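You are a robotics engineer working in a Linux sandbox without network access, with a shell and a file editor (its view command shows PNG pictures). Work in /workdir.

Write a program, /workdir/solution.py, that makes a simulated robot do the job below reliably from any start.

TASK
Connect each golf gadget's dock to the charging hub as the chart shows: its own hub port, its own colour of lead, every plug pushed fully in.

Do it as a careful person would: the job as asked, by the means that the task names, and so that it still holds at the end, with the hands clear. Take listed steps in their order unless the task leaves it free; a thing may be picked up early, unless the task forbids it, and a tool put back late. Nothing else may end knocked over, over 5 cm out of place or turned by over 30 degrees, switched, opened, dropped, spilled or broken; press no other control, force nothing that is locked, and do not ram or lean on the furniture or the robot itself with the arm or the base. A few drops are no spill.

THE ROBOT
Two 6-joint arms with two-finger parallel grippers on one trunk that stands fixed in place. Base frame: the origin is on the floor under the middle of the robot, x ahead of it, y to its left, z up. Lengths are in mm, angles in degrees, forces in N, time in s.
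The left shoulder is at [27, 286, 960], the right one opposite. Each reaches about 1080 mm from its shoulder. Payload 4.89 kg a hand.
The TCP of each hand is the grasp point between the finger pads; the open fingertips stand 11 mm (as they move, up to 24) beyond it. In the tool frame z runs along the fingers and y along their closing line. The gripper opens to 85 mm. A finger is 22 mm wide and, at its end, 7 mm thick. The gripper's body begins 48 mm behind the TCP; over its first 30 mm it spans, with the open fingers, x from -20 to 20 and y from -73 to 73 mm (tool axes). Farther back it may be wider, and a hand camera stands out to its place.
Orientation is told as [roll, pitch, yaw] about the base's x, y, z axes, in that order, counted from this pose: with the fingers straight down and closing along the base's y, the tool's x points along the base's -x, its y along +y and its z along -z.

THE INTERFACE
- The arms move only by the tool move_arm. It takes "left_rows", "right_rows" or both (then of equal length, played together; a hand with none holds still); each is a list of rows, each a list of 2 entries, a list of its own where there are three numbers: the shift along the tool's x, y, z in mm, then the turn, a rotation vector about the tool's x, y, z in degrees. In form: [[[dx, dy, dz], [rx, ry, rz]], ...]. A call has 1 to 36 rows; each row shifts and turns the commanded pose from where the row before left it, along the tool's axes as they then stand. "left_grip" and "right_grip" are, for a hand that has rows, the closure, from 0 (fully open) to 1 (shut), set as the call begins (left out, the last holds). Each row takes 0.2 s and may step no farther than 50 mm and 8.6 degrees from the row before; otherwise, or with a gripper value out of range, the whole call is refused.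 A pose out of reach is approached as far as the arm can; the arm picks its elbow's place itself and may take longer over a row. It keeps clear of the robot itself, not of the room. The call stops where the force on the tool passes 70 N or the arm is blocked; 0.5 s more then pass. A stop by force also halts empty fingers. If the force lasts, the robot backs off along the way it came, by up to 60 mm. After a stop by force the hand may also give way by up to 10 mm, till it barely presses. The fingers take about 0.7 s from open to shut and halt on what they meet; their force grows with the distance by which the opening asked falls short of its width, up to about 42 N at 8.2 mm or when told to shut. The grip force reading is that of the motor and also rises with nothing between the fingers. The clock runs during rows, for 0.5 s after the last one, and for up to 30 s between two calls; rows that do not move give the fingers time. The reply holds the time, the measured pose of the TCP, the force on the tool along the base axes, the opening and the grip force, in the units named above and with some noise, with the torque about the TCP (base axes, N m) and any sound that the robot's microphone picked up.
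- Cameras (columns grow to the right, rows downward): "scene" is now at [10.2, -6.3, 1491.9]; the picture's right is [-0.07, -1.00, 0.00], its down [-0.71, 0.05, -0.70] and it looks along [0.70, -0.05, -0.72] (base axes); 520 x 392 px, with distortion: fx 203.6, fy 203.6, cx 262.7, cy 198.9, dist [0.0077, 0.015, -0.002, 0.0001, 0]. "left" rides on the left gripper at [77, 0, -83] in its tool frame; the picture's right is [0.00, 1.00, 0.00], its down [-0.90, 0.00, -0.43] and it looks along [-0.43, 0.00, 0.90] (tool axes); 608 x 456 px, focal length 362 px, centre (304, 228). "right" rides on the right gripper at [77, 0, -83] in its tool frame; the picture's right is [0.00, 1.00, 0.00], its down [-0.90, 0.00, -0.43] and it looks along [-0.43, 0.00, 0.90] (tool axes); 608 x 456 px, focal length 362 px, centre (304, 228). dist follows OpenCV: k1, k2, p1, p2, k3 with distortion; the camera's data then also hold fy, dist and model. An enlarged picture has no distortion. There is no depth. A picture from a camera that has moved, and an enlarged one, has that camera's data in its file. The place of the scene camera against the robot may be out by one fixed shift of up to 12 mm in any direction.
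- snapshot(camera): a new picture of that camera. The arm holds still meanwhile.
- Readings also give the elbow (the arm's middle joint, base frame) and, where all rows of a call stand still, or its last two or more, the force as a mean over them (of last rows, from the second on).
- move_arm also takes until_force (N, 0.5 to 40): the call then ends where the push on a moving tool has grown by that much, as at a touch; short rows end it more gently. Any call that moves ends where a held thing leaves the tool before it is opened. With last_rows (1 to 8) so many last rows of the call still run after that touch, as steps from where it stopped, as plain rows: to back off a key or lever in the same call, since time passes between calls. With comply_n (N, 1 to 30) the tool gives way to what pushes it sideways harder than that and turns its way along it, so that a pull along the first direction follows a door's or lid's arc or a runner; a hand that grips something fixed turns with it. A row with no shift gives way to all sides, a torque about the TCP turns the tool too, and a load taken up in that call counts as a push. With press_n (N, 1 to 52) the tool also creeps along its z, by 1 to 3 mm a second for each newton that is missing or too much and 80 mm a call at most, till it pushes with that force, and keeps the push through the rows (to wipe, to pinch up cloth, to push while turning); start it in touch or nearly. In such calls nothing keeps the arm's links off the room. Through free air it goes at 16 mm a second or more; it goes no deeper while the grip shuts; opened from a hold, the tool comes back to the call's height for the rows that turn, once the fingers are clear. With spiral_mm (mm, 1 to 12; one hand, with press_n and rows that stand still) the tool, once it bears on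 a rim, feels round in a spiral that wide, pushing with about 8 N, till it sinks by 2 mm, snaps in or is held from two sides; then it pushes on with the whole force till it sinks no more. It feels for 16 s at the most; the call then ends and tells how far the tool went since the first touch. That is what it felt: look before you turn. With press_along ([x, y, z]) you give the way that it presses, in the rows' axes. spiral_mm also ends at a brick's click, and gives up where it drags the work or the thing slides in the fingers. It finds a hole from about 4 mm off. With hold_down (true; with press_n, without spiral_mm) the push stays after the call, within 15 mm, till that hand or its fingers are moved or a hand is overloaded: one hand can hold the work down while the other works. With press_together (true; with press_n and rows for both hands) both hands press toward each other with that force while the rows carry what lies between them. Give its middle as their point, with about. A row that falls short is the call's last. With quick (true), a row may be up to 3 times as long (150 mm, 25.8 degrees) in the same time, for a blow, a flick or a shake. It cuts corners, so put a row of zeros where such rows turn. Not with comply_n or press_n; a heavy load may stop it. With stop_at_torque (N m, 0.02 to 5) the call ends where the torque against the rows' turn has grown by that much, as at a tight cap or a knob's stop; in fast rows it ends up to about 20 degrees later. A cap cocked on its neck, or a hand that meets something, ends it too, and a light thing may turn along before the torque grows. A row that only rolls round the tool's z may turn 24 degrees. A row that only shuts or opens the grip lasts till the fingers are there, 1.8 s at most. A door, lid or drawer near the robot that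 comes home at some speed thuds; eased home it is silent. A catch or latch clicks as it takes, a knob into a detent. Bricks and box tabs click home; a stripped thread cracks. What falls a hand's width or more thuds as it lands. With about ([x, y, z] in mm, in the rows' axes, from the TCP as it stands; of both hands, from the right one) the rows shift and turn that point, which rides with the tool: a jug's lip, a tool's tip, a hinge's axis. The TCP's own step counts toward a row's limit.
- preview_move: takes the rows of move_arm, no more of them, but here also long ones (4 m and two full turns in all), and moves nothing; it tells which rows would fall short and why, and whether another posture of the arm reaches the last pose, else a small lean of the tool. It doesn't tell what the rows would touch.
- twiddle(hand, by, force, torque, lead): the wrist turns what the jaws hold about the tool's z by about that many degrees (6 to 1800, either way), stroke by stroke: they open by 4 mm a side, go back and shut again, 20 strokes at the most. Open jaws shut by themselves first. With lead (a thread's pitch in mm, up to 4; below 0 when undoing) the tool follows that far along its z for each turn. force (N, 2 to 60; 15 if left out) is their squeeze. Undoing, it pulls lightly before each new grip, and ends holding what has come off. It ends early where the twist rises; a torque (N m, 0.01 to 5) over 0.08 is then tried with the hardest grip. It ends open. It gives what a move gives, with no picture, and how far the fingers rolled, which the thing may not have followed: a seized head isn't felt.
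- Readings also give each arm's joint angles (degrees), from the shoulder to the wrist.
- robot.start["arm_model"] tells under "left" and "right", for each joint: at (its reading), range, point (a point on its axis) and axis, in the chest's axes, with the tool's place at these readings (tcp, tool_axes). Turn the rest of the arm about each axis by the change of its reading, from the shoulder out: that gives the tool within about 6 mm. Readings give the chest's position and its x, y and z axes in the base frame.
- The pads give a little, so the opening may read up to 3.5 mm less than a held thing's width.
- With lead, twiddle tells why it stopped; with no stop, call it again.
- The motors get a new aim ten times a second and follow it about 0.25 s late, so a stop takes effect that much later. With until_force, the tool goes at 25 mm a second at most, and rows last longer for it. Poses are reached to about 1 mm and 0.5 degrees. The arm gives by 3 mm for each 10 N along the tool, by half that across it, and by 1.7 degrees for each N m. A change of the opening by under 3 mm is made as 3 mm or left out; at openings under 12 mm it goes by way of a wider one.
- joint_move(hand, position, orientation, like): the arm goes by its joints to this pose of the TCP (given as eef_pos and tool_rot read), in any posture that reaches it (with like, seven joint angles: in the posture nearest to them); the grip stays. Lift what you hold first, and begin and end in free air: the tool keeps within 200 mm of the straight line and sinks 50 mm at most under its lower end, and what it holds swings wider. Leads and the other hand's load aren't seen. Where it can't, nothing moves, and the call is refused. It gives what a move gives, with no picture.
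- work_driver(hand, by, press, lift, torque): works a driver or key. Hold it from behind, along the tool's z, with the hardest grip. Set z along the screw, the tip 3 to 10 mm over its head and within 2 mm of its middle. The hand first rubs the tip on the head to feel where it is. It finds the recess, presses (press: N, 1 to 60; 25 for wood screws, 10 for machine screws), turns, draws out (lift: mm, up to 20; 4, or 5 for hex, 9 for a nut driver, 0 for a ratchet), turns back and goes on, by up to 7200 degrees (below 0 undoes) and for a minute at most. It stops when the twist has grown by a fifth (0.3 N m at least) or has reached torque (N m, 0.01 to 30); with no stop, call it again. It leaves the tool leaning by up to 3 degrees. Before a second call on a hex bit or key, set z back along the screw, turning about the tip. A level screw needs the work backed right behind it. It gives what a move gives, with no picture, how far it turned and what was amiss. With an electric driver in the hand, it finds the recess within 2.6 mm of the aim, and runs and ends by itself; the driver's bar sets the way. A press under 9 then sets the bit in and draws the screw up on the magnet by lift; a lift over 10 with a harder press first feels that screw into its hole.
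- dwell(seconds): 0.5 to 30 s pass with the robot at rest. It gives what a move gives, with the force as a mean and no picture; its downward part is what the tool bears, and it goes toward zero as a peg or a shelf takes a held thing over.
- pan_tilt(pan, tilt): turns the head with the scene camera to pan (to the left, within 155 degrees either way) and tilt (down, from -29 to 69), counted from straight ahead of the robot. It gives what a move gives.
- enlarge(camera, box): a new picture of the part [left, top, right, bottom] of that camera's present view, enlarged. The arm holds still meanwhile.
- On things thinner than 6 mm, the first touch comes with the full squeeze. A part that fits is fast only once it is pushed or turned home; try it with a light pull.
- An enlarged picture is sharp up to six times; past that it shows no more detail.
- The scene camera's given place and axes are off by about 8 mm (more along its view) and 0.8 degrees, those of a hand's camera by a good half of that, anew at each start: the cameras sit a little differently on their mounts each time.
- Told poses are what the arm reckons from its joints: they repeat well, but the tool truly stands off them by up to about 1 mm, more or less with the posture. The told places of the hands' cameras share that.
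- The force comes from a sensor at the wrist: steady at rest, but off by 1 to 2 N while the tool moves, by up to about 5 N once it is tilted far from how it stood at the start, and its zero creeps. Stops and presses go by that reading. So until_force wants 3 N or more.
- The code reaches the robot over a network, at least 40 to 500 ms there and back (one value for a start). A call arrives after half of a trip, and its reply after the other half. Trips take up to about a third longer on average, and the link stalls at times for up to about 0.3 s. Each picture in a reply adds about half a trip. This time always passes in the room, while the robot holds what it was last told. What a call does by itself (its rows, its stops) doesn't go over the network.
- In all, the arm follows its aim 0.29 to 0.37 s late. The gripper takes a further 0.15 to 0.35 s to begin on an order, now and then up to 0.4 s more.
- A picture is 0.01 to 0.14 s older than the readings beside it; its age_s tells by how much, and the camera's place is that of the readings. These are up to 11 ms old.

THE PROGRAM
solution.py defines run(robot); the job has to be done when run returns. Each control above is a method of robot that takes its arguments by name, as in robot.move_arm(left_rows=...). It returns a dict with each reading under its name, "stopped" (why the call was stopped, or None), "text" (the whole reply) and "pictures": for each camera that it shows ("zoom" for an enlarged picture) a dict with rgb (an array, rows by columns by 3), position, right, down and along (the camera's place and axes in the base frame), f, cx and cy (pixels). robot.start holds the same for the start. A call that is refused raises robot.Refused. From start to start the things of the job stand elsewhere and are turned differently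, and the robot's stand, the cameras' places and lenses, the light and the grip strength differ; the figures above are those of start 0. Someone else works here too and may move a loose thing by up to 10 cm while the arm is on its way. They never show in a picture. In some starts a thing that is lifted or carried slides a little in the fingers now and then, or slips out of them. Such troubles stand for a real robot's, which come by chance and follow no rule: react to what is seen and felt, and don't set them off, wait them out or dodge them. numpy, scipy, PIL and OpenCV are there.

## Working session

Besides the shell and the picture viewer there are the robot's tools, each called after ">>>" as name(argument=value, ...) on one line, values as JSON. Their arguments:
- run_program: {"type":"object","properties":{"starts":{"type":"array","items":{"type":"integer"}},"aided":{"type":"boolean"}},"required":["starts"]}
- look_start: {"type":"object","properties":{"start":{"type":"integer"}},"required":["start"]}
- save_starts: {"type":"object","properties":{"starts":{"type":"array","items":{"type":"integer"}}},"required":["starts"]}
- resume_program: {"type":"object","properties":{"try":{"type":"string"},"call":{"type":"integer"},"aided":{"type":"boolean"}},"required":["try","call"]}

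Start 0 reads:
time_s: 0.0
left_eef_pos: [535.9, 164.0, 1007.0]
left_tool_rot: [0.0, 0.0, 0.0]
left_wrist_force: [0.0, 0.0, 0.0]
left_ft_torque: [0.0, 0.0, 0.0]
left_opening: 85.2
left_grip_force: 0.0
left_joint angles: [13.9, 7.4, 0.0, 102.4, 109.8, 90.0, 13.9]
left_elbow: [111.1, 399.9, 1380.9]
right_eef_pos: [537.0, -257.5, 1067.4]
right_tool_rot: [0.0, 0.0, 0.0]
right_wrist_force: [0.0, 0.0, 0.0]
right_ft_torque: [0.0, 0.0, 0.0]
right_opening: 85.2
right_grip_force: 0.0
right_joint angles: [3.4, 0.1, 0.0, 101.0, 101.1, 90.0, 3.4]
right_elbow: [61.0, -413.0, 1385.0]
chest position: [-0.3, 0.0, 960.0]
chest axes: [[1.0, 0.0, 0.0], [0.0, 1.0, 0.0], [0.0, 0.0, 1.0]]
head pan, tilt: [-3.7, 45.7]
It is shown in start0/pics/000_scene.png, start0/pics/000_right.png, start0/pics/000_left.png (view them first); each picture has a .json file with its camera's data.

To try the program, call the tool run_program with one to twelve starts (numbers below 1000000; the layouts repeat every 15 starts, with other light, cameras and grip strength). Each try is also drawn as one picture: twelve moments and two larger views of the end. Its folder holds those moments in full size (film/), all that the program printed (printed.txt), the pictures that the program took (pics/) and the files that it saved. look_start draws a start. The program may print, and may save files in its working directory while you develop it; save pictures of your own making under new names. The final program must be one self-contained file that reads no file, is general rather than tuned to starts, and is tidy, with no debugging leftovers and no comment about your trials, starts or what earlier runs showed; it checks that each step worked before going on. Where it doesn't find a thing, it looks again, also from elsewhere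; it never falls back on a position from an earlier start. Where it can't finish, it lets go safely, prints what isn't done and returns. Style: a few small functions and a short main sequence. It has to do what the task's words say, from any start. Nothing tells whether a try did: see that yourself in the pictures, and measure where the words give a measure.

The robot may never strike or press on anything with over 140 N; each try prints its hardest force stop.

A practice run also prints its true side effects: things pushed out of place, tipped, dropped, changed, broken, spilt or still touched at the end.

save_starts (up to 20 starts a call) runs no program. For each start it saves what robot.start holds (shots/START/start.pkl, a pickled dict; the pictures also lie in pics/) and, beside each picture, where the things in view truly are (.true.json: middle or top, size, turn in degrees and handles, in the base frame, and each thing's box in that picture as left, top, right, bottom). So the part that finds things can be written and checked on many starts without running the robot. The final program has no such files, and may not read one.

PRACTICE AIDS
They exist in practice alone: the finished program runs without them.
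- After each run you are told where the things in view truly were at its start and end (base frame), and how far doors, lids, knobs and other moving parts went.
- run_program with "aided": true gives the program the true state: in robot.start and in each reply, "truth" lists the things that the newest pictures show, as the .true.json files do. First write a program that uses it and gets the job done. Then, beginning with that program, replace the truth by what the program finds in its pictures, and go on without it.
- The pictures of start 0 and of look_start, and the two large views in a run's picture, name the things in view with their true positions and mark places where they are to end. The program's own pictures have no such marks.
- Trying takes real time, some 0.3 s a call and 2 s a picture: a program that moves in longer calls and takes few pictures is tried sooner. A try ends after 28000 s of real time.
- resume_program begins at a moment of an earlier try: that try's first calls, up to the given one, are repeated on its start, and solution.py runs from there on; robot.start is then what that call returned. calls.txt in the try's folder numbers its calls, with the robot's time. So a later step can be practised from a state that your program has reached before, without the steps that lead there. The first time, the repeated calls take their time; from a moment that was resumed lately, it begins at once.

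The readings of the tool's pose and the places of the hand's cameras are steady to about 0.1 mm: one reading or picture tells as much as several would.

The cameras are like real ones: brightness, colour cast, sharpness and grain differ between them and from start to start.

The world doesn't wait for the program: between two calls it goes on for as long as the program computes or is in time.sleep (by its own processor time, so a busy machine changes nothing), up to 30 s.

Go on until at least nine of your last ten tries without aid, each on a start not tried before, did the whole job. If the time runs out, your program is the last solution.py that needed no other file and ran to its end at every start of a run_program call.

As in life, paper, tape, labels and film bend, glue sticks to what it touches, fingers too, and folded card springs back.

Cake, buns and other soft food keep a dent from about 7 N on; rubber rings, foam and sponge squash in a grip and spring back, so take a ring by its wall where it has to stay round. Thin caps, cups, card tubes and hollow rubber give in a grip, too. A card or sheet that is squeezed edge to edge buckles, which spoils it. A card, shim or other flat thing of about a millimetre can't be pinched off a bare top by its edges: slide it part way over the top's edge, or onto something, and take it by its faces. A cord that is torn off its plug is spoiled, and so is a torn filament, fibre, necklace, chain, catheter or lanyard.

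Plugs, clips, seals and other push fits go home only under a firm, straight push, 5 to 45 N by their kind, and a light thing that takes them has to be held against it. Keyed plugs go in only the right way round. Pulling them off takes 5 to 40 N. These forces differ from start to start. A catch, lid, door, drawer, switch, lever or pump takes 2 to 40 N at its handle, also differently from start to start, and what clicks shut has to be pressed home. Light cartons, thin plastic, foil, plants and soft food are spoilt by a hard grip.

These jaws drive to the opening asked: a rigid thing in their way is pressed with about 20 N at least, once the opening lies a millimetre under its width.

```bash
cd /workdir; ls -laR . | head -50; cat start0/pics/*.json; nproc; free -g; python3 -c "import cv2, scipy, numpy; print(cv2.__version__, scipy.__version__, numpy.__version__)"
```

```text
.:
total 16
drwxr-xr-x  4 agent agent 4096 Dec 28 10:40 .
drwxr-xr-x 22 root  root  4096 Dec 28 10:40 ..
drwxr-xr-x  2 agent agent 4096 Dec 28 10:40 pics
drwxr-xr-x  3 agent agent 4096 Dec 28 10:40 start0

./pics:
total 8
drwxr-xr-x 2 agent agent 4096 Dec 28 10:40 .
drwxr-xr-x 4 agent agent 4096 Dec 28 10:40 ..

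./start0:
total 12
drwxr-xr-x 3 agent agent 4096 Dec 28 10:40 .
drwxr-xr-x 4 agent agent 4096 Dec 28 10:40 ..
drwxr-xr-x 2 agent agent 4096 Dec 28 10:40 pics

./start0/pics:
total 1024
drwxr-xr-x 2 agent agent   4096 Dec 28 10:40 .
drwxr-xr-x 3 agent agent   4096 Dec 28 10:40 ..
-rw-r--r-- 1 agent agent    193 Jan  1  1970 000_left.json
-rw-r--r-- 1 agent agent 398434 Jan  1  1970 000_left.png
-rw-r--r-- 1 agent agent    194 Jan  1  1970 000_right.json
-rw-r--r-- 1 agent agent 330969 Jan  1  1970 000_right.png
-rw-r--r-- 1 agent agent    271 Jan  1  1970 000_scene.json
-rw-r--r-- 1 agent agent 291495 Jan  1  1970 000_scene.png
{"position": [458.2, 164.1, 1090.8], "right": [-0.0002, 1.0, 0.0003], "down": [0.9024, 0.0001, 0.4309], "along": [0.4309, 0.0003, -0.9024], "f": 362.1, "cx": 304.0, "cy": 228.0, "age_s": 0.036}{"position": [460.5, -257.9, 1149.1], "right": [-0.0006, 1.0, 0.0008], "down": [0.9025, 0.0002, 0.4308], "along": [0.4308, 0.0011, -0.9025], "f": 362.1, "cx": 304.0, "cy": 228.0, "age_s": 0.024}{"position": [10.2, -6.3, 1491.9], "right": [-0.0654, -0.9979, 0.0], "down": [-0.7147, 0.0468, -0.6979], "along": [0.6964, -0.0456, -0.7162], "f": 203.6, "cx": 262.7, "cy": 198.9, "fy": 203.6, "dist": [0.0077, 0.015, -0.002, 0.0001, 0], "model": "radial", "age_s": 0.047}2
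               total        used        free      shared  buff/cache   available
Mem:               3           0           3           0           0           3
Swap:              0           0           0
4.12.0 1.16.1 2.3.5
```

View /workdir/start0/pics/000_scene.png

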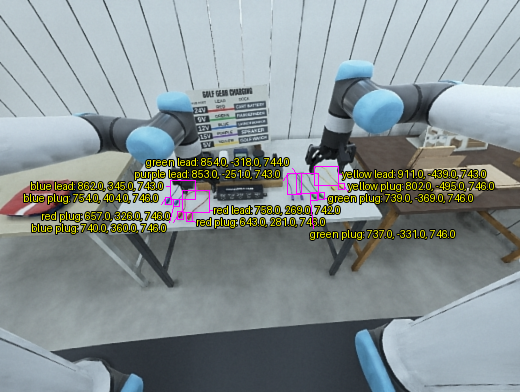

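View /workdir/start0/pics/000_right.png

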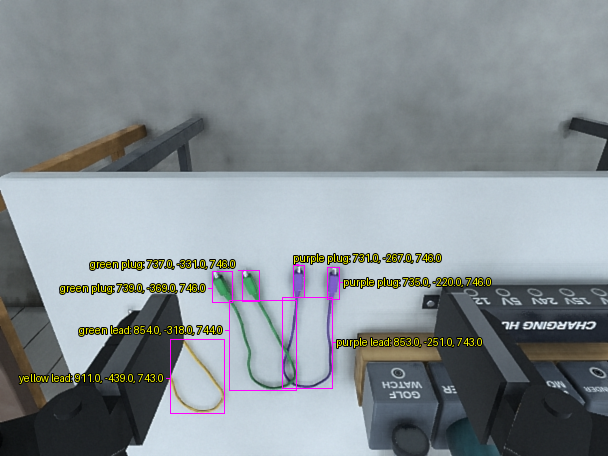

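View /workdir/start0/pics/000_left.png

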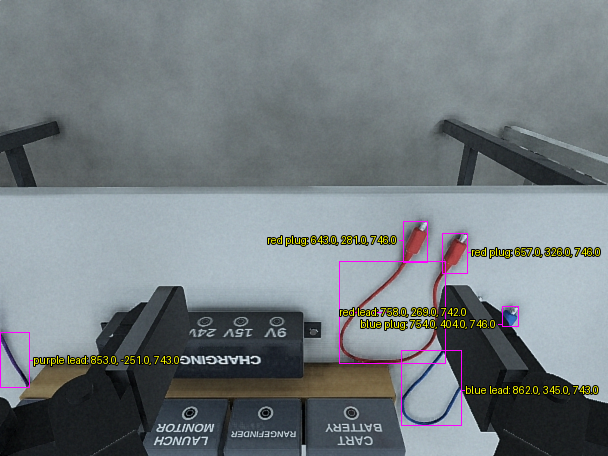

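>>> save_starts(starts=[0,1,2,3,4,5,6,7,8,9,10,11,12,13,14])

```text
shots/0: start.pkl, pics/000_scene.true.json, pics/000_right.true.json, pics/000_left.true.json
shots/1: start.pkl, pics/000_scene.true.json, pics/000_right.true.json, pics/000_left.true.json
shots/2: start.pkl, pics/000_scene.true.json, pics/000_right.true.json, pics/000_left.true.json
shots/3: start.pkl, pics/000_scene.true.json, pics/000_right.true.json, pics/000_left.true.json
shots/4: start.pkl, pics/000_scene.true.json, pics/000_right.true.json, pics/000_left.true.json
shots/5: start.pkl, pics/000_scene.true.json, pics/000_right.true.json, pics/000_left.true.json
shots/6: start.pkl, pics/000_scene.true.json, pics/000_right.true.json, pics/000_left.true.json
shots/7: start.pkl, pics/000_scene.true.json, pics/000_right.true.json, pics/000_left.true.json
shots/8: start.pkl, pics/000_scene.true.json, pics/000_right.true.json, pics/000_left.true.json
shots/9: start.pkl, pics/000_scene.true.json, pics/000_right.true.json, pics/000_left.true.json
shots/10: start.pkl, pics/000_scene.true.json, pics/000_right.true.json, pics/000_left.true.json
shots/11: start.pkl, pics/000_scene.true.json, pics/000_right.true.json, pics/000_left.true.json
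shots/12: start.pkl, pics/000_scene.true.json, pics/000_right.true.json, pics/000_left.true.json
shots/13: start.pkl, pics/000_scene.true.json, pics/000_right.true.json, pics/000_left.true.json
shots/14: start.pkl, pics/000_scene.true.json, pics/000_right.true.json, pics/000_left.true.json
```

>>> look_start(start=1)

```text
time_s: 0.0
left_eef_pos: [553.1, 91.1, 1028.3]
left_tool_rot: [0.0, 0.0, 0.0]
left_wrist_force: [0.0, 0.0, 0.0]
left_ft_torque: [0.0, 0.0, 0.0]
left_opening: 85.2
left_grip_force: 0.0
left_joint angles: [20.6, 13.5, 0.0, 91.8, 105.2, 90.0, 20.6]
left_elbow: [150.0, 378.9, 1373.1]
right_eef_pos: [668.4, -434.2, 1001.1]
right_tool_rot: [0.0, 0.0, 0.0]
right_wrist_force: [0.0, 0.0, 0.0]
right_ft_torque: [0.0, 0.0, 0.0]
right_opening: 85.2
right_grip_force: 0.0
right_joint angles: [-14.1, 16.7, 0.0, 91.8, 108.4, 90.0, -14.0]
right_elbow: [179.9, -443.0, 1367.0]
chest position: [-0.1, -0.1, 960.0]
chest axes: [[1.0, 0.0, 0.0], [0.0, 1.0, 0.0], [0.0, 0.0, 1.0]]
head pan, tilt: [-3.8, 43.3]
pictures: runs/002_start1/pics/000_scene.png, runs/002_start1/pics/000_right.png, runs/002_start1/pics/000_left.png
```

```bash
cd /workdir; ls -R shots/0; cat shots/0/pics/000_scene.true.json; echo; cat shots/0/pics/000_left.true.json; python3 -c "
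import pickle
s=pickle.load(open('shots/0/start.pkl','rb'))
for k,v in s.items():
    if k=='pictures':
        for c,p in v.items(): print(c,{a:(b if a!='rgb' else b.shape) for a,b in p.items()})
    else: print(k,repr(v))
"
```

```text
shots/0:
pics
start.pkl

shots/0/pics:
000_left.json
000_left.png
000_left.true.json
000_right.json
000_right.png
000_right.true.json
000_scene.json
000_scene.png
000_scene.true.json
{"time_s": 0.0, "things": [{"name": "red lead", "centre": [758.0, 269.0, 742.0], "corners": [[679.0, 319.0, 746.0], [664.0, 274.0, 746.0], [801.0, 209.0, 742.0], [819.0, 294.0, 742.0]], "top_z": 746.0, "box": [182, 190, 209, 212]}, {"name": "red plug", "centre": [657.0, 326.0, 746.0], "size": [13.0, 13.0, 50.0], "yaw": -108.0, "tilt": 90, "foot_top_z": [740.0, 753.0], "box": [177, 211, 183, 219]}, {"name": "red plug", "centre": [643.0, 281.0, 746.0], "size": [13.0, 13.0, 50.0], "yaw": -108.0, "tilt": 90, "foot_top_z": [740.0, 753.0], "box": [186, 212, 192, 221]}, {"name": "green lead", "centre": [854.0, -318.0, 744.0], "corners": [[917.0, -277.0, 746.0], [759.0, -323.0, 747.0], [760.0, -362.0, 746.0], [930.0, -326.0, 743.0]], "top_z": 747.0, "box": [296, 173, 318, 193]}, {"name": "green plug", "centre": [737.0, -331.0, 746.0], "size": [13.0, 13.0, 50.0], "yaw": -71.0, "tilt": 90, "foot_top_z": [740.0, 753.0], "box": [310, 192, 317, 200]}, {"name": "green plug", "centre": [739.0, -369.0, 746.0], "size": [13.0, 13.0, 50.0], "yaw": -70.0, "tilt": 90, "foot_top_z": [740.0, 753.0], "box": [318, 192, 324, 199]}, {"name": "blue lead", "centre": [862.0, 345.0, 743.0], "corners": [[776.0, 397.0, 746.0], [762.0, 353.0, 746.0], [925.0, 303.0, 742.0], [941.0, 349.0, 742.0]], "top_z": 746.0, "box": [170, 180, 195, 199]}, {"name": "blue plug", "centre": [754.0, 404.0, 746.0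], "size": [13.0, 13.0, 50.0], "yaw": -108.0, "tilt": 90, "foot_top_z": [740.0, 753.0], "box": [165, 197, 171, 204]}, {"name": "blue plug", "centre": [740.0, 360.0, 746.0], "size": [13.0, 13.0, 50.0], "yaw": -108.0, "tilt": 90, "foot_top_z": [740.0, 753.0], "box": [173, 199, 179, 206]}, {"name": "purple lead", "centre": [853.0, -251.0, 743.0], "corners": [[757.0, -221.0, 746.0], [754.0, -268.0, 746.0], [926.0, -278.0, 742.0], [922.0, -229.0, 742.0]], "top_z": 746.0, "box": [287, 173, 301, 194]}, {"name": "purple plug", "centre": [735.0, -220.0, 746.0], "size": [13.0, 13.0, 50.0], "yaw": -94.0, "tilt": 90, "foot_top_z": [740.0, 753.0]}, {"name": "purple plug", "centre": [731.0, -267.0, 746.0], "size": [13.0, 13.0, 50.0], "yaw": -94.0, "tilt": 90, "foot_top_z": [740.0, 753.0]}, {"name": "yellow lead", "centre": [911.0, -439.0, 743.0], "corners": [[964.0, -392.0, 742.0], [811.0, -444.0, 746.0], [824.0, -489.0, 746.0], [989.0, -438.0, 742.0]], "top_z": 746.0, "box": [314, 166, 338, 185]}, {"name": "yellow plug", "centre": [802.0, -495.0, 746.0], "size": [13.0, 13.0, 50.0], "yaw": -74.0, "tilt": 90, "foot_top_z": [740.0, 753.0], "box": [338, 183, 344, 189]}]}
{"time_s": 0.0, "things": [{"name": "red lead", "centre": [758.0, 269.0, 742.0], "corners": [[679.0, 319.0, 746.0], [664.0, 274.0, 746.0], [801.0, 209.0, 742.0], [819.0, 294.0, 742.0]], "top_z": 746.0, "box": [339, 261, 445, 363]}, {"name": "red plug", "centre": [657.0, 326.0, 746.0], "size": [13.0, 13.0, 50.0], "yaw": -108.0, "tilt": 90, "foot_top_z": [740.0, 753.0], "box": [442, 233, 467, 273]}, {"name": "red plug", "centre": [643.0, 281.0, 746.0], "size": [13.0, 13.0, 50.0], "yaw": -108.0, "tilt": 90, "foot_top_z": [740.0, 753.0], "box": [403, 221, 427, 262]}, {"name": "green lead", "centre": [854.0, -318.0, 744.0], "corners":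 [[917.0, -277.0, 746.0], [759.0, -323.0, 747.0], [760.0, -362.0, 746.0], [930.0, -326.0, 743.0]], "top_z": 747.0}, {"name": "green plug", "centre": [737.0, -331.0, 746.0], "size": [13.0, 13.0, 50.0], "yaw": -71.0, "tilt": 90, "foot_top_z": [740.0, 753.0]}, {"name": "green plug", "centre": [739.0, -369.0, 746.0], "size": [13.0, 13.0, 50.0], "yaw": -70.0, "tilt": 90, "foot_top_z": [740.0, 753.0]}, {"name": "blue lead", "centre": [862.0, 345.0, 743.0], "corners": [[776.0, 397.0, 746.0], [762.0, 353.0, 746.0], [925.0, 303.0, 742.0], [941.0, 349.0, 742.0]], "top_z": 746.0, "box": [401, 350, 461, 425]}, {"name": "blue plug", "centre": [754.0, 404.0, 746.0], "size": [13.0, 13.0, 50.0], "yaw": -108.0, "tilt": 90, "foot_top_z": [740.0, 753.0], "box": [502, 306, 518, 326]}, {"name": "blue plug", "centre": [740.0, 360.0, 746.0], "size": [13.0, 13.0, 50.0], "yaw": -108.0, "tilt": 90, "foot_top_z": [740.0, 753.0]}, {"name": "purple lead", "centre": [853.0, -251.0, 743.0], "corners": [[757.0, -221.0, 746.0], [754.0, -268.0, 746.0], [926.0, -278.0, 742.0], [922.0, -229.0, 742.0]], "top_z": 746.0, "box": [0, 332, 29, 387]}, {"name": "purple plug", "centre": [735.0, -220.0, 746.0], "size": [13.0, 13.0, 50.0], "yaw": -94.0, "tilt": 90, "foot_top_z": [740.0, 753.0]}, {"name": "purple plug", "centre": [731.0, -267.0, 746.0], "size": [13.0, 13.0, 50.0], "yaw": -94.0, "tilt": 90, "foot_top_z": [740.0, 753.0]}, {"name": "yellow lead", "centre": [911.0, -439.0, 743.0], "corners": [[964.0, -392.0, 742.0], [811.0, -444.0, 746.0], [824.0, -489.0, 746.0], [989.0, -438.0, 742.0]], "top_z": 746.0}, {"name": "yellow plug", "centre": [802.0, -495.0, 746.0], "size": [13.0, 13.0, 50.0], "yaw": -74.0, "tilt": 90, "foot_top_z": [740.0, 753.0]}]}stopped None
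text 'time_s: 0.0\nleft_eef_pos: [535.9, 164.0, 1007.0]\nleft_tool_rot: [0.0, 0.0, 0.0]\nleft_wrist_force: [0.0, 0.0, 0.0]\nleft_ft_torque: [0.0, 0.0, 0.0]\nleft_opening: 85.2\nleft_grip_force: 0.0\nleft_joint angles: [13.9, 7.4, 0.0, 102.4, 109.8, 90.0, 13.9]\nleft_elbow: [111.1, 399.9, 1380.9]\nright_eef_pos: [537.0, -257.5, 1067.4]\nright_tool_rot: [0.0, 0.0, 0.0]\nright_wrist_force: [0.0, 0.0, 0.0]\nright_ft_torque: [0.0, 0.0, 0.0]\nright_opening: 85.2\nright_grip_force: 0.0\nright_joint angles: [3.4, 0.1, 0.0, 101.0, 101.1, 90.0, 3.4]\nright_elbow: [61.0, -413.0, 1385.0]\nchest position: [-0.3, 0.0, 960.0]\nchest axes: [[1.0, 0.0, 0.0], [0.0, 1.0, 0.0], [0.0, 0.0, 1.0]]\nhead pan, tilt: [-3.7, 45.7]'
time_s 0.0
left_eef_pos [535.9, 164.0, 1007.0]
left_tool_rot [0.0, 0.0, 0.0]
left_wrist_force [0.0, 0.0, 0.0]
left_ft_torque [0.0, 0.0, 0.0]
left_opening 85.2
left_grip_force 0.0
left_joint angles [13.9, 7.4, 0.0, 102.4, 109.8, 90.0, 13.9]
left_elbow [111.1, 399.9, 1380.9]
right_eef_pos [537.0, -257.5, 1067.4]
right_tool_rot [0.0, 0.0, 0.0]
right_wrist_force [0.0, 0.0, 0.0]
right_ft_torque [0.0, 0.0, 0.0]
right_opening 85.2
right_grip_force 0.0
right_joint angles [3.4, 0.1, 0.0, 101.0, 101.1, 90.0, 3.4]
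right_elbow [61.0, -413.0, 1385.0]
chest position [-0.3, 0.0, 960.0]
chest axes [[1.0, 0.0, 0.0], [0.0, 1.0, 0.0], [0.0, 0.0, 1.0]]
head pan, tilt [-3.7, 45.7]
scene {'position': array([  10.2,   -6.3, 1491.9]), 'right': array([-0.0654, -0.9979,  0.    ]), 'down': array([-0.7147,  0.0468, -0.6979]), 'along': array([ 0.6964, -0.0456, -0.7162]), 'f': 203.6, 'cx': 262.7, 'cy': 198.9, 'fy': 203.6, 'dist': array([ 0.0077,  0.015 , -0.002 ,  0.0001,  0.    ]), 'model': 'radial', 'age_s': 0.047, 'rgb': (392, 520, 3)}
right {'position': array([ 460.5, -257.9, 1149.1]), 'right': array([-6.e-04,  1.e+00,  8.e-04]), 'down': array([9.025e-01, 2.000e-04, 4.308e-01]), 'along': array([ 0.4308,  0.0011, -0.9025]), 'f': 362.1, 'cx': 304.0, 'cy': 228.0, 'age_s': 0.024, 'rgb': (456, 608, 3)}
left {'position': array([ 458.2,  164.1, 1090.8]), 'right': array([-2.e-04,  1.e+00,  3.e-04]), 'down': array([9.024e-01, 1.000e-04, 4.309e-01]), 'along': array([ 4.309e-01,  3.000e-04, -9.024e-01]), 'f': 362.1, 'cx': 304.0, 'cy': 228.0, 'age_s': 0.036, 'rgb': (456, 608, 3)}
arm_model {'left': {'at': [13.9, 7.36, 0.0, 102.39, 109.79, 89.98, 13.88], 'range': [[-170.0, 170.0], [-95.0, 112.0], [0.0, 0.0], [2.0, 164.0], [-66.0, 273.0], [-170.0, 170.0], [-175.0, 175.0]], 'point': [[60.0, 420.0, 0.0], [26.8, 286.0, 0.0], [26.8, 286.0, 0.0], [111.2, 400.1, 421.5], [469.3, 311.5, 289.1], [438.8, 188.2, 289.1], [536.0, 164.1, 189.1]], 'axis': [[0.0, 0.0, -1.0], [0.2402, 0.9707, 0.0], [0.0, 0.0, 0.0], [0.2402, 0.9707, 0.0], [-0.2402, -0.9707, 0.0], [0.9707, -0.2402, 0.0008], [-0.0007, 0.0006, 1.0]], 'slides': [False, False, False, False, False, False, False], 'tcp': [536.1, 164.0, 47.1], 'tool_axes': [[-1.0, 0.0004, -0.0007], [0.0004, 1.0, -0.0006], [0.0007, -0.0006, -1.0]]}, 'right': {'at': [3.38, 0.14, 0.0, 100.98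, 101.15, 89.99, 3.37], 'range': [[-170.0, 170.0], [-95.0, 112.0], [0.0, 0.0], [2.0, 164.0], [-66.0, 273.0], [-170.0, 170.0], [-175.0, 175.0]], 'point': [[60.0, -420.0, 0.0], [51.9, -282.2, 0.0], [51.9, -282.2, 0.0], [60.6, -413.0, 425.0], [444.6, -390.3, 349.4], [437.1, -263.5, 349.4], [537.0, -257.6, 249.4]], 'axis': [[0.0, 0.0, 1.0], [-0.0589, 0.9983, 0.0], [0.0, 0.0, 0.0], [-0.0589, 0.9983, 0.0], [0.0589, -0.9983, 0.0], [-0.9983, -0.0589, -0.0004], [0.0004, 0.0001, -1.0]], 'slides': [False, False, False, False, False, False, False], 'tcp': [537.0, -257.6, 107.4], 'tool_axes': [[-1.0, -0.0001, -0.0004], [-0.0001, 1.0, 0.0001], [0.0004, 0.0001, -1.0]]}}
```

```bash
cd /workdir; mkdir -p v; python3 -c "
import pickle,cv2,numpy as np
ims=[]
for i in range(15):
    s=pickle.load(open(f'shots/{i}/start.pkl','rb'))
    im=s['pictures']['scene']['rgb'][60:260,120:400,::-1]
    im=cv2.resize(im,None,fx=2,fy=2,interpolation=cv2.INTER_CUBIC)
    cv2.putText(im,str(i),(5,25),0,1,(0,0,255),2)
    ims.append(im)
cv2.imwrite('v/a.png',np.vstack([np.hstack(ims[r*3:r*3+3]) for r in range(3)]))
cv2.imwrite('v/b.png',np.vstack([np.hstack(ims[r*3:r*3+3]) for r in range(3,5)]))
"
```

```text
(no output)
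```

View /workdir/v/a.png

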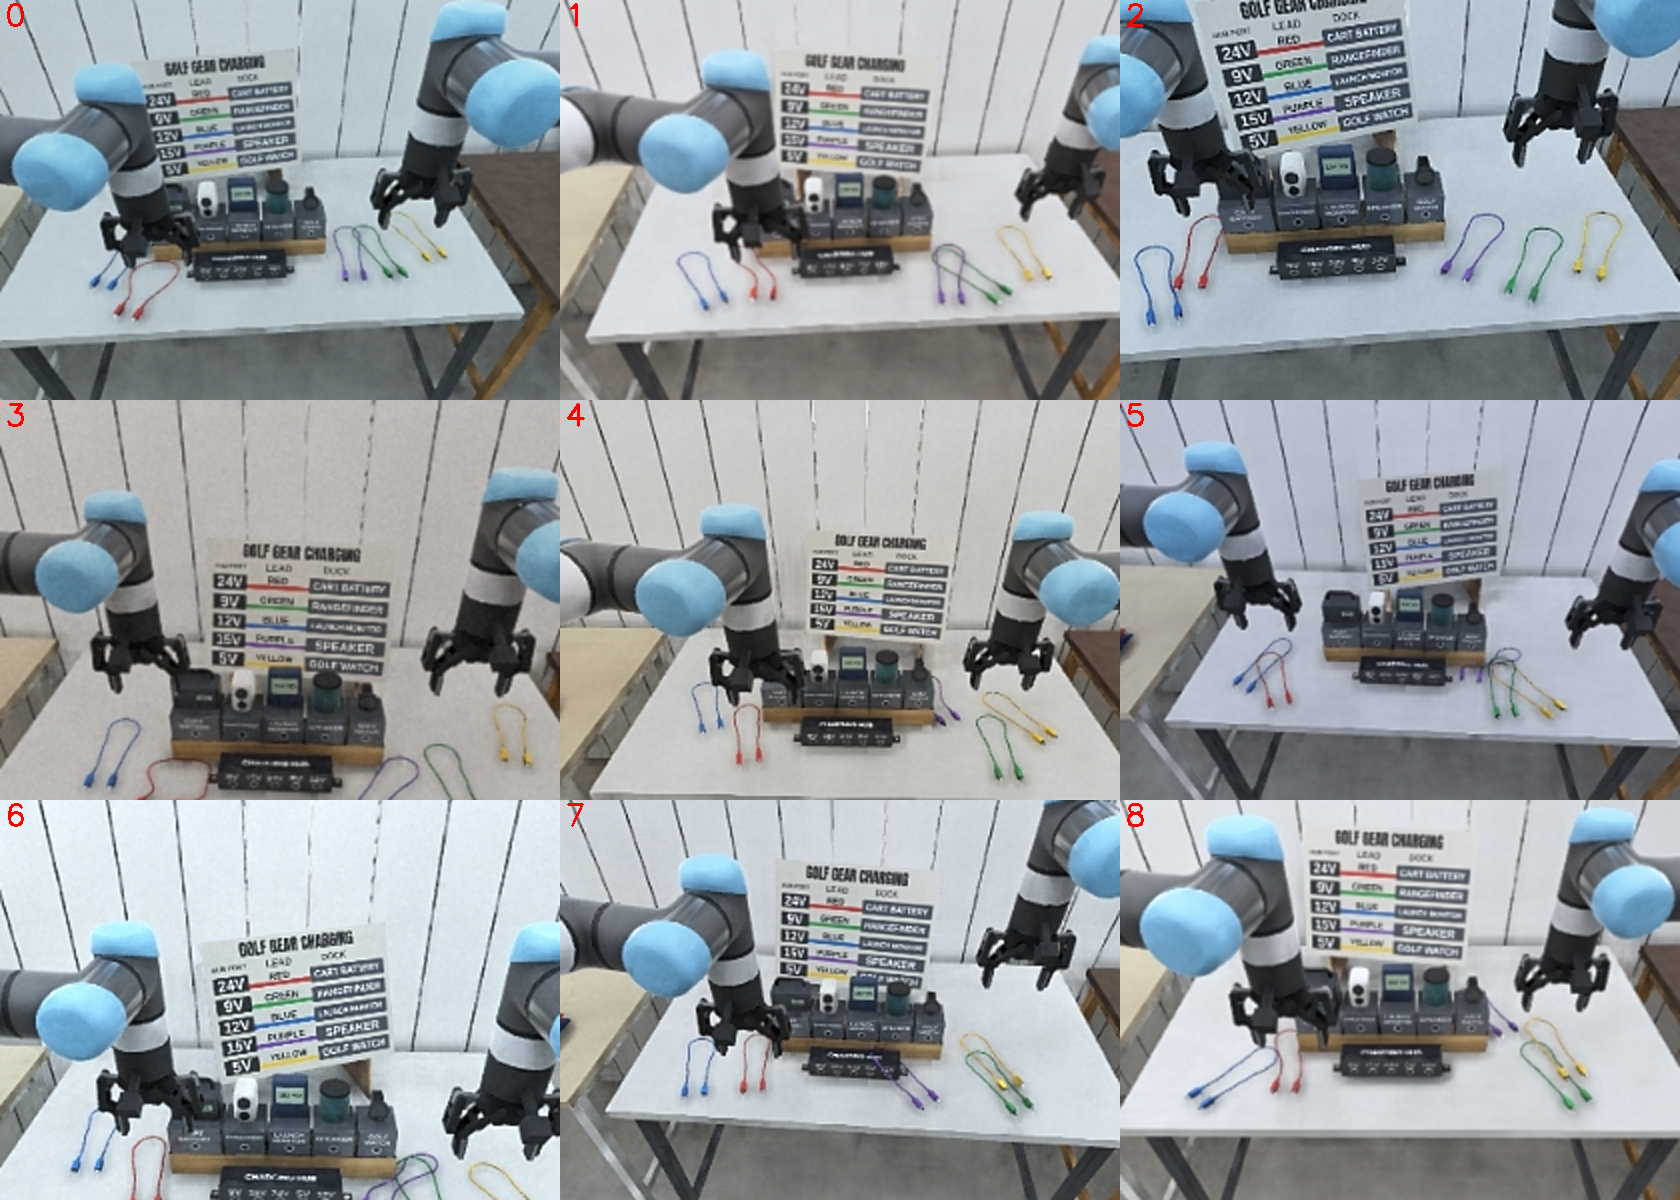

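View /workdir/v/b.png

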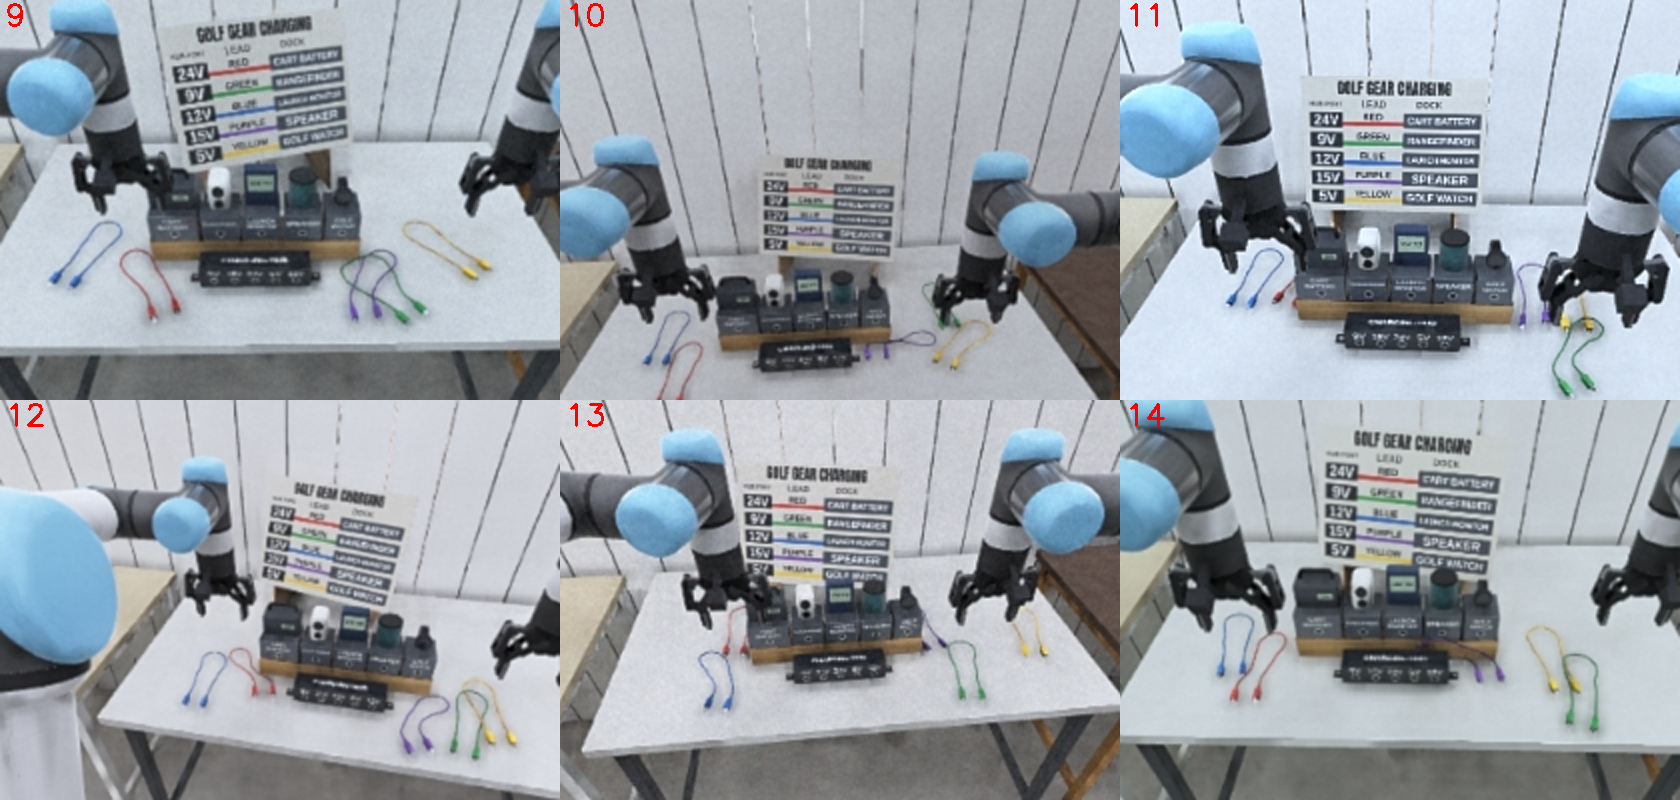

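```bash
cd /workdir; python3 -c "
import json,pickle
for i in range(15):
    d={}
    for c in ['scene','left','right']:
        for t in json.load(open(f'shots/{i}/pics/000_{c}.true.json'))['things']:
            d[(t['name'],tuple(t['centre']))]=t
    s=pickle.load(open(f'shots/{i}/start.pkl','rb'))
    print('---',i,s['left_eef_pos'],s['right_eef_pos'],s['chest position'],s['head pan, tilt'],s['pictures']['scene']['f'],s['pictures']['scene']['rgb'].shape,s['pictures']['left']['f'],s['pictures']['left']['rgb'].shape)
    for k,t in sorted(d.items()):
        if 'lead' not in k[0]: print('  ',k[0],t['centre'],t.get('yaw'),t.get('tilt'))
"
```

```text
--- 0 [535.9, 164.0, 1007.0] [537.0, -257.5, 1067.4] [-0.3, 0.0, 960.0] [-3.7, 45.7] 203.6 (392, 520, 3) 362.1 (456, 608, 3)
   blue plug [740.0, 360.0, 746.0] -108.0 90
   blue plug [754.0, 404.0, 746.0] -108.0 90
   green plug [737.0, -331.0, 746.0] -71.0 90
   green plug [739.0, -369.0, 746.0] -70.0 90
   purple plug [731.0, -267.0, 746.0] -94.0 90
   purple plug [735.0, -220.0, 746.0] -94.0 90
   red plug [643.0, 281.0, 746.0] -108.0 90
   red plug [657.0, 326.0, 746.0] -108.0 90
   yellow plug [802.0, -495.0, 746.0] -74.0 90
--- 1 [553.1, 91.1, 1028.3] [668.4, -434.2, 1001.1] [-0.1, -0.1, 960.0] [-3.8, 43.3] 220.5 (392, 520, 3) 362.1 (456, 608, 3)
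   blue plug [714.0, 279.0, 746.0] -62.0 90
   blue plug [736.0, 238.0, 746.0] -62.0 90
   green plug [691.0, -392.0, 746.0] -56.0 90
   green plug [717.0, -431.0, 746.0] -56.0 90
   purple plug [697.0, -320.0, 746.0] -96.0 90
   purple plug [702.0, -273.0, 746.0] -96.0 90
   red plug [739.0, 122.0, 746.0] -95.0 90
   red plug [743.0, 169.0, 746.0] -95.0 90
   yellow plug [762.0, -504.0, 746.0] -87.0 90
   yellow plug [765.0, -551.0, 746.0] -87.0 90
--- 2 [651.6, 203.4, 998.3] [628.4, -288.5, 1070.8] [0.1, 0.1, 960.1] [-5.1, 45.9] 265.5 (392, 520, 3) 362.1 (456, 608, 3)
   blue plug [663.0, 386.0, 746.0] -74.0 90
   blue plug [676.0, 341.0, 746.0] -74.0 90
   green plug [654.0, -328.0, 746.0] -121.0 90
   green plug [678.0, -288.0, 746.0] -121.0 90
   purple plug [715.0, -212.0, 746.0] -123.0 90
   purple plug [740.0, -172.0, 746.0] -123.0 90
   red plug [746.0, 306.0, 746.0] -92.0 90
   red plug [748.0, 353.0, 746.0] -92.0 90
   yellow plug [693.0, -476.0, 746.0] -120.0 90
   yellow plug [717.0, -436.0, 746.0] -120.0 90
--- 3 [687.6, 247.9, 1029.6] [643.6, -246.4, 1075.0] [-0.1, 0.1, 960.1] [2.5, 33.7] 252.6 (392, 520, 3) 362.1 (456, 608, 3)
   blue plug [750.0, 423.0, 746.0] -89.0 90
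   blue plug [751.0, 376.0, 746.0] -89.0 90
   green plug [693.0, -309.0, 746.0] -84.0 90
   green plug [698.0, -356.0, 746.0] -84.0 90
   purple plug [668.0, -145.0, 746.0] -120.0 90
   purple plug [691.0, -104.0, 746.0] -120.0 90
   red plug [669.0, 267.0, 746.0] -120.0 90
   red plug [693.0, 308.0, 746.0] -120.0 90
   yellow plug [852.0, -495.0, 746.0] -104.0 90
   yellow plug [864.0, -449.0, 746.0] -104.0 90
--- 4 [533.3, 172.3, 1069.5] [628.4, -247.3, 1033.1] [-0.1, -0.1, 959.9] [1.2, 36.4] 205.4 (392, 520, 3) 362.1 (456, 608, 3)
   green plug [660.0, -359.0, 746.0] -91.0 90
   green plug [660.0, -312.0, 746.0] -91.0 90
   purple plug [839.0, -206.0, 746.0] -66.0 90
   purple plug [858.0, -249.0, 746.0] -66.0 90
   red plug [691.0, 304.0, 746.0] -75.0 90
   red plug [703.0, 258.0, 746.0] -75.0 90
   yellow plug [774.0, -440.0, 746.0] -60.0 90
   yellow plug [798.0, -481.0, 746.0] -60.0 90
--- 5 [605.2, 294.6, 1037.4] [595.3, -337.5, 1024.3] [0.1, 0.2, 960.1] [3.4, 44.3] 192.8 (392, 520, 3) 362.1 (456, 608, 3)
   blue plug [706.0, 444.0, 747.0] -105.0 88
   blue plug [733.0, 489.0, 746.0] -106.0 90
   green plug [654.0, -198.0, 746.0] -84.0 90
   green plug [659.0, -245.0, 746.0] -84.0 90
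   purple plug [774.0, -166.0, 746.0] -100.0 90
   purple plug [782.0, -120.0, 746.0] -100.0 90
   red plug [655.0, 377.0, 746.0] -63.0 90
   red plug [674.0, 334.0, 746.0] -64.0 90
   yellow plug [656.0, -323.0, 746.0] -53.0 90
   yellow plug [685.0, -360.0, 746.0] -53.0 90
--- 6 [645.8, 223.5, 1006.2] [586.0, -251.3, 1028.2] [-0.1, 0.1, 960.1] [1.5, 34.2] 269.9 (392, 520, 3) 362.1 (456, 608, 3)
   blue plug [836.0, 467.0, 746.0] -85.0 90
   blue plug [841.0, 420.0, 746.0] -85.0 90
   green plug [680.0, -243.0, 746.0] -64.0 90
   green plug [700.0, -285.0, 746.0] -64.0 90
   purple plug [735.0, -160.0, 746.0] -106.0 90
   purple plug [748.0, -115.0, 746.0] -106.0 90
   red plug [730.0, 322.0, 746.0] -79.0 90
   red plug [739.0, 276.0, 746.0] -79.0 90
   yellow plug [678.0, -423.0, 746.0] -64.0 90
   yellow plug [699.0, -465.0, 746.0] -64.0 90
--- 7 [518.4, 213.4, 1025.6] [652.5, -238.2, 1093.7] [-0.1, 0.1, 960.0] [3.4, 45.2] 208.3 (392, 520, 3) 362.1 (456, 608, 3)
   blue plug [657.0, 453.0, 746.0] -78.0 90
   blue plug [667.0, 407.0, 746.0] -78.0 90
   green plug [665.0, -333.0, 746.0] -66.0 90
   green plug [684.0, -376.0, 746.0] -66.0 90
   purple plug [665.0, -113.0, 746.0] -57.0 90
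   purple plug [690.0, -152.0, 746.0] -57.0 90
   red plug [684.0, 314.0, 746.0] -80.0 90
   red plug [692.0, 268.0, 746.0] -80.0 90
   yellow plug [739.0, -326.0, 746.0] -67.0 90
   yellow plug [758.0, -369.0, 746.0] -66.0 90
--- 8 [530.0, 182.2, 1035.5] [658.0, -247.6, 1006.1] [-0.1, 0.0, 960.2] [0.4, 45.1] 231.0 (392, 520, 3) 362.1 (456, 608, 3)
   blue plug [657.0, 438.0, 746.0] -128.0 90
   blue plug [686.0, 475.0, 746.0] -128.0 90
   green plug [659.0, -338.0, 746.0] -70.0 90
   green plug [680.0, -381.0, 746.0] -71.0 90
   purple plug [896.0, -218.0, 746.0] -64.0 90
   purple plug [917.0, -260.0, 746.0] -64.0 90
   red plug [703.0, 256.0, 746.0] -95.0 90
   red plug [707.0, 303.0, 746.0] -95.0 90
   yellow plug [747.0, -347.0, 746.0] -73.0 90
   yellow plug [762.0, -392.0, 746.0] -73.0 90
--- 9 [667.8, 232.9, 1001.7] [637.0, -353.6, 1016.3] [0.1, -0.0, 960.0] [-1.4, 45.3] 253.7 (392, 520, 3) 362.1 (456, 608, 3)
   blue plug [756.0, 419.0, 746.0] -106.0 90
   blue plug [770.0, 464.0, 746.0] -106.0 90
   green plug [649.0, -245.0, 746.0] -58.0 90
   green plug [675.0, -285.0, 746.0] -58.0 90
   purple plug [660.0, -152.0, 746.0] -84.0 90
   purple plug [665.0, -199.0, 747.0] -84.0 90
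   red plug [668.0, 246.0, 746.0] -70.0 90
   red plug [685.0, 202.0, 746.0] -70.0 90
   yellow plug [769.0, -411.0, 746.0] -55.0 90
   yellow plug [796.0, -450.0, 746.0] -55.0 90
--- 10 [588.2, 247.8, 1057.9] [579.3, -276.1, 1020.8] [0.1, 0.1, 960.1] [-3.6, 33.8] 206.5 (392, 520, 3) 362.1 (456, 608, 3)
   blue plug [803.0, 403.0, 746.0] -92.0 90
   blue plug [805.0, 450.0, 746.0] -92.0 90
   green plug [879.0, -333.0, 746.0] -89.0 90
   green plug [880.0, -380.0, 746.0] -89.0 90
   purple plug [778.0, -161.0, 746.0] -92.0 90
   purple plug [779.0, -115.0, 746.0] -92.0 90
   red plug [658.0, 382.0, 746.0] -87.0 90
   red plug [661.0, 336.0, 746.0] -87.0 90
   yellow plug [725.0, -328.0, 746.0] -126.0 90
   yellow plug [752.0, -290.0, 746.0] -126.0 90
--- 11 [573.4, 220.5, 1074.9] [518.7, -213.5, 1041.9] [0.2, -0.1, 960.3] [1.2, 38.3] 262.5 (392, 520, 3) 362.1 (456, 608, 3)
   blue plug [872.0, 381.0, 746.0] -96.0 90
   blue plug [877.0, 428.0, 746.0] -96.0 90
   green plug [653.0, -260.0, 746.0] -69.0 90
   green plug [670.0, -304.0, 746.0] -69.0 90
   purple plug [834.0, -208.0, 746.0] -103.0 90
   purple plug [845.0, -256.0, 746.0] -99.0 90
   red plug [878.0, 282.0, 746.0] -106.0 90
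   red plug [891.0, 327.0, 746.0] -107.0 90
   yellow plug [823.0, -343.0, 746.0] -93.0 90
   yellow plug [828.0, -295.0, 746.0] -93.0 90
--- 12 [720.7, 309.9, 1000.4] [590.5, -269.2, 1035.7] [0.1, 0.0, 960.0] [11.6, 42.6] 205.5 (392, 520, 3) 362.1 (456, 608, 3)
   blue plug [684.0, 426.0, 746.0] -88.0 90
   blue plug [686.0, 379.0, 746.0] -88.0 90
   green plug [655.0, -274.0, 746.0] -103.0 90
   green plug [665.0, -228.0, 746.0] -103.0 90
   purple plug [641.0, -128.0, 746.0] -67.0 90
   purple plug [659.0, -171.0, 746.0] -67.0 90
   red plug [750.0, 262.0, 746.0] -74.0 90
   red plug [764.0, 217.0, 746.0] -74.0 90
   yellow plug [706.0, -312.0, 747.0] -78.0 88
   yellow plug [713.0, -358.0, 746.0] -81.0 90
--- 13 [629.2, 141.8, 1030.4] [600.0, -316.4, 1022.2] [-0.0, 0.2, 960.0] [-6.5, 44.9] 208.1 (392, 520, 3) 362.1 (456, 608, 3)
   blue plug [688.0, 218.0, 746.0] -102.0 90
   blue plug [698.0, 264.0, 746.0] -102.0 90
   green plug [653.0, -390.0, 746.0] -99.0 90
   green plug [660.0, -344.0, 746.0] -99.0 90
   purple plug [839.0, -302.0, 746.0] -75.0 90
   purple plug [851.0, -347.0, 746.0] -75.0 90
   red plug [883.0, 195.0, 746.0] -92.0 90
   red plug [885.0, 242.0, 746.0] -92.0 90
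   yellow plug [784.0, -604.0, 746.0] -102.0 90
   yellow plug [794.0, -558.0, 746.0] -102.0 90
--- 14 [558.0, 258.3, 1051.4] [647.6, -350.7, 1001.2] [-0.0, -0.1, 960.0] [1.0, 45.2] 244.9 (392, 520, 3) 362.1 (456, 608, 3)
   blue plug [769.0, 431.0, 746.0] -80.0 90
   blue plug [777.0, 385.0, 746.0] -80.0 90
   green plug [635.0, -356.0, 746.0] -108.0 90
   green plug [650.0, -311.0, 746.0] -108.0 90
   purple plug [764.0, -138.0, 746.0] -82.0 90
   purple plug [770.0, -184.0, 746.0] -82.0 90
   red plug [697.0, 381.0, 746.0] -85.0 90
   red plug [702.0, 334.0, 746.0] -85.0 90
   yellow plug [736.0, -294.0, 746.0] -84.0 90
   yellow plug [741.0, -341.0, 746.0] -84.0 90
```

View /workdir/runs/002_start1/pics/000_left.png

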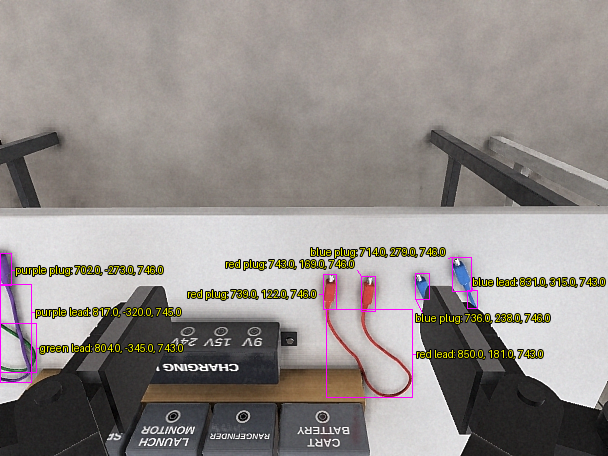

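```bash
cd /workdir; cat > base.py <<'EOF'
import numpy as np, cv2, pickle
from scipy.spatial.transform import Rotation as Rot
R0=np.diag([-1.,1,-1])
def rot(rpy): return Rot.from_euler('xyz',rpy,degrees=True).as_matrix()@R0
class B:
    def __init__(s,robot):
        s.r=robot; s.last=robot.start; s.cmd={h:s.pose(h) for h in('left','right')}; s.log=[]
    def pose(s,h): return np.array(s.last[h+'_eef_pos'],float),rot(s.last[h+'_tool_rot'])
    def rows(s,h,p,R,step=45,turn=8):
        p0,Ra=s.cmd[h]; rv=Rot.from_matrix(Ra.T@R).as_rotvec(degrees=True)
        n=int(max(1,np.ceil(np.linalg.norm(np.array(p)-p0)/step),np.ceil(np.linalg.norm(rv)/turn)))
        out=[];Rc=Ra
        for i in range(n):
            out.append([(Rc.T@(np.array(p)-p0)/n).tolist(),(rv/n).tolist()]); Rc=Rc@Rot.from_rotvec(rv/n,degrees=True).as_matrix()
        return out
    def go(s,h,p,R,grip=None,step=45,**k):
        rows=s.rows(h,p,R,step)
        for i in range(0,len(rows),36):
            kw={h+'_rows':rows[i:i+36]}
            if grip is not None: kw[h+'_grip']=grip
            s.last=s.r.move_arm(**kw,**k)
        s.cmd[h]=(np.array(p,float),R)
        print(h,np.round(p,1),'->',s.last[h+'_eef_pos'],s.last[h+'_tool_rot'],s.last[h+'_wrist_force'],s.last[h+'_opening'],s.last['stopped'],list(s.last['pictures']),s.last[h+'_joint angles'])
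        if s.last['stopped']: s.cmd[h]=s.pose(h)
        return s.last
    def snap(s,c):
        r=s.r.snapshot(camera=c); p=r['pictures'][c]; s.log.append(p); return p
    def zoom(s,c,box):
        r=s.r.enlarge(camera=c,box=box); p=r['pictures']['zoom']; s.log.append(p); return p
EOF
cat > e1.py <<'EOF'
def run(robot):
    b=B(robot)
    b.go('right',[560,-400,1050],rot([0,0,0]))
    b.go('left',[560,400,1050],rot([0,0,0]))
    print(b.last['text'])
    b.snap('scene')
    z=b.zoom('scene',[180,70,320,210]); print({k:v for k,v in z.items() if k!='rgb'},z['rgb'].shape)
    b.zoom('scene',[195,150,285,215])
    b.zoom('scene',[140,140,240,240])
    for p,r in [([720,30,1000],[0,0,0]),([700,30,900],[0,-20,0]),([680,30,850],[0,-30,0]),([700,130,880],[0,-20,0]),([700,-70,880],[0,-20,0]),([760,30,900],[0,0,0]),([720,30,830],[0,0,0])]:
        b.go('left',p,rot(r)); b.snap('left')
    z=b.zoom('left',[200,150,400,300]); print({k:v for k,v in z.items() if k!='rgb'},z['rgb'].shape)
    b.go('left',[660,290,900],rot([0,0,0])); b.snap('left')
    b.go('left',[660,290,810],rot([0,0,0])); b.snap('left')
    b.go('left',[660,290,810],rot([0,0,0]),grip=0.65); b.snap('left')
    pickle.dump(b.log,open('log.pkl','wb'))
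EOF
cat base.py e1.py > solution.py
```

```text
(no output)
```

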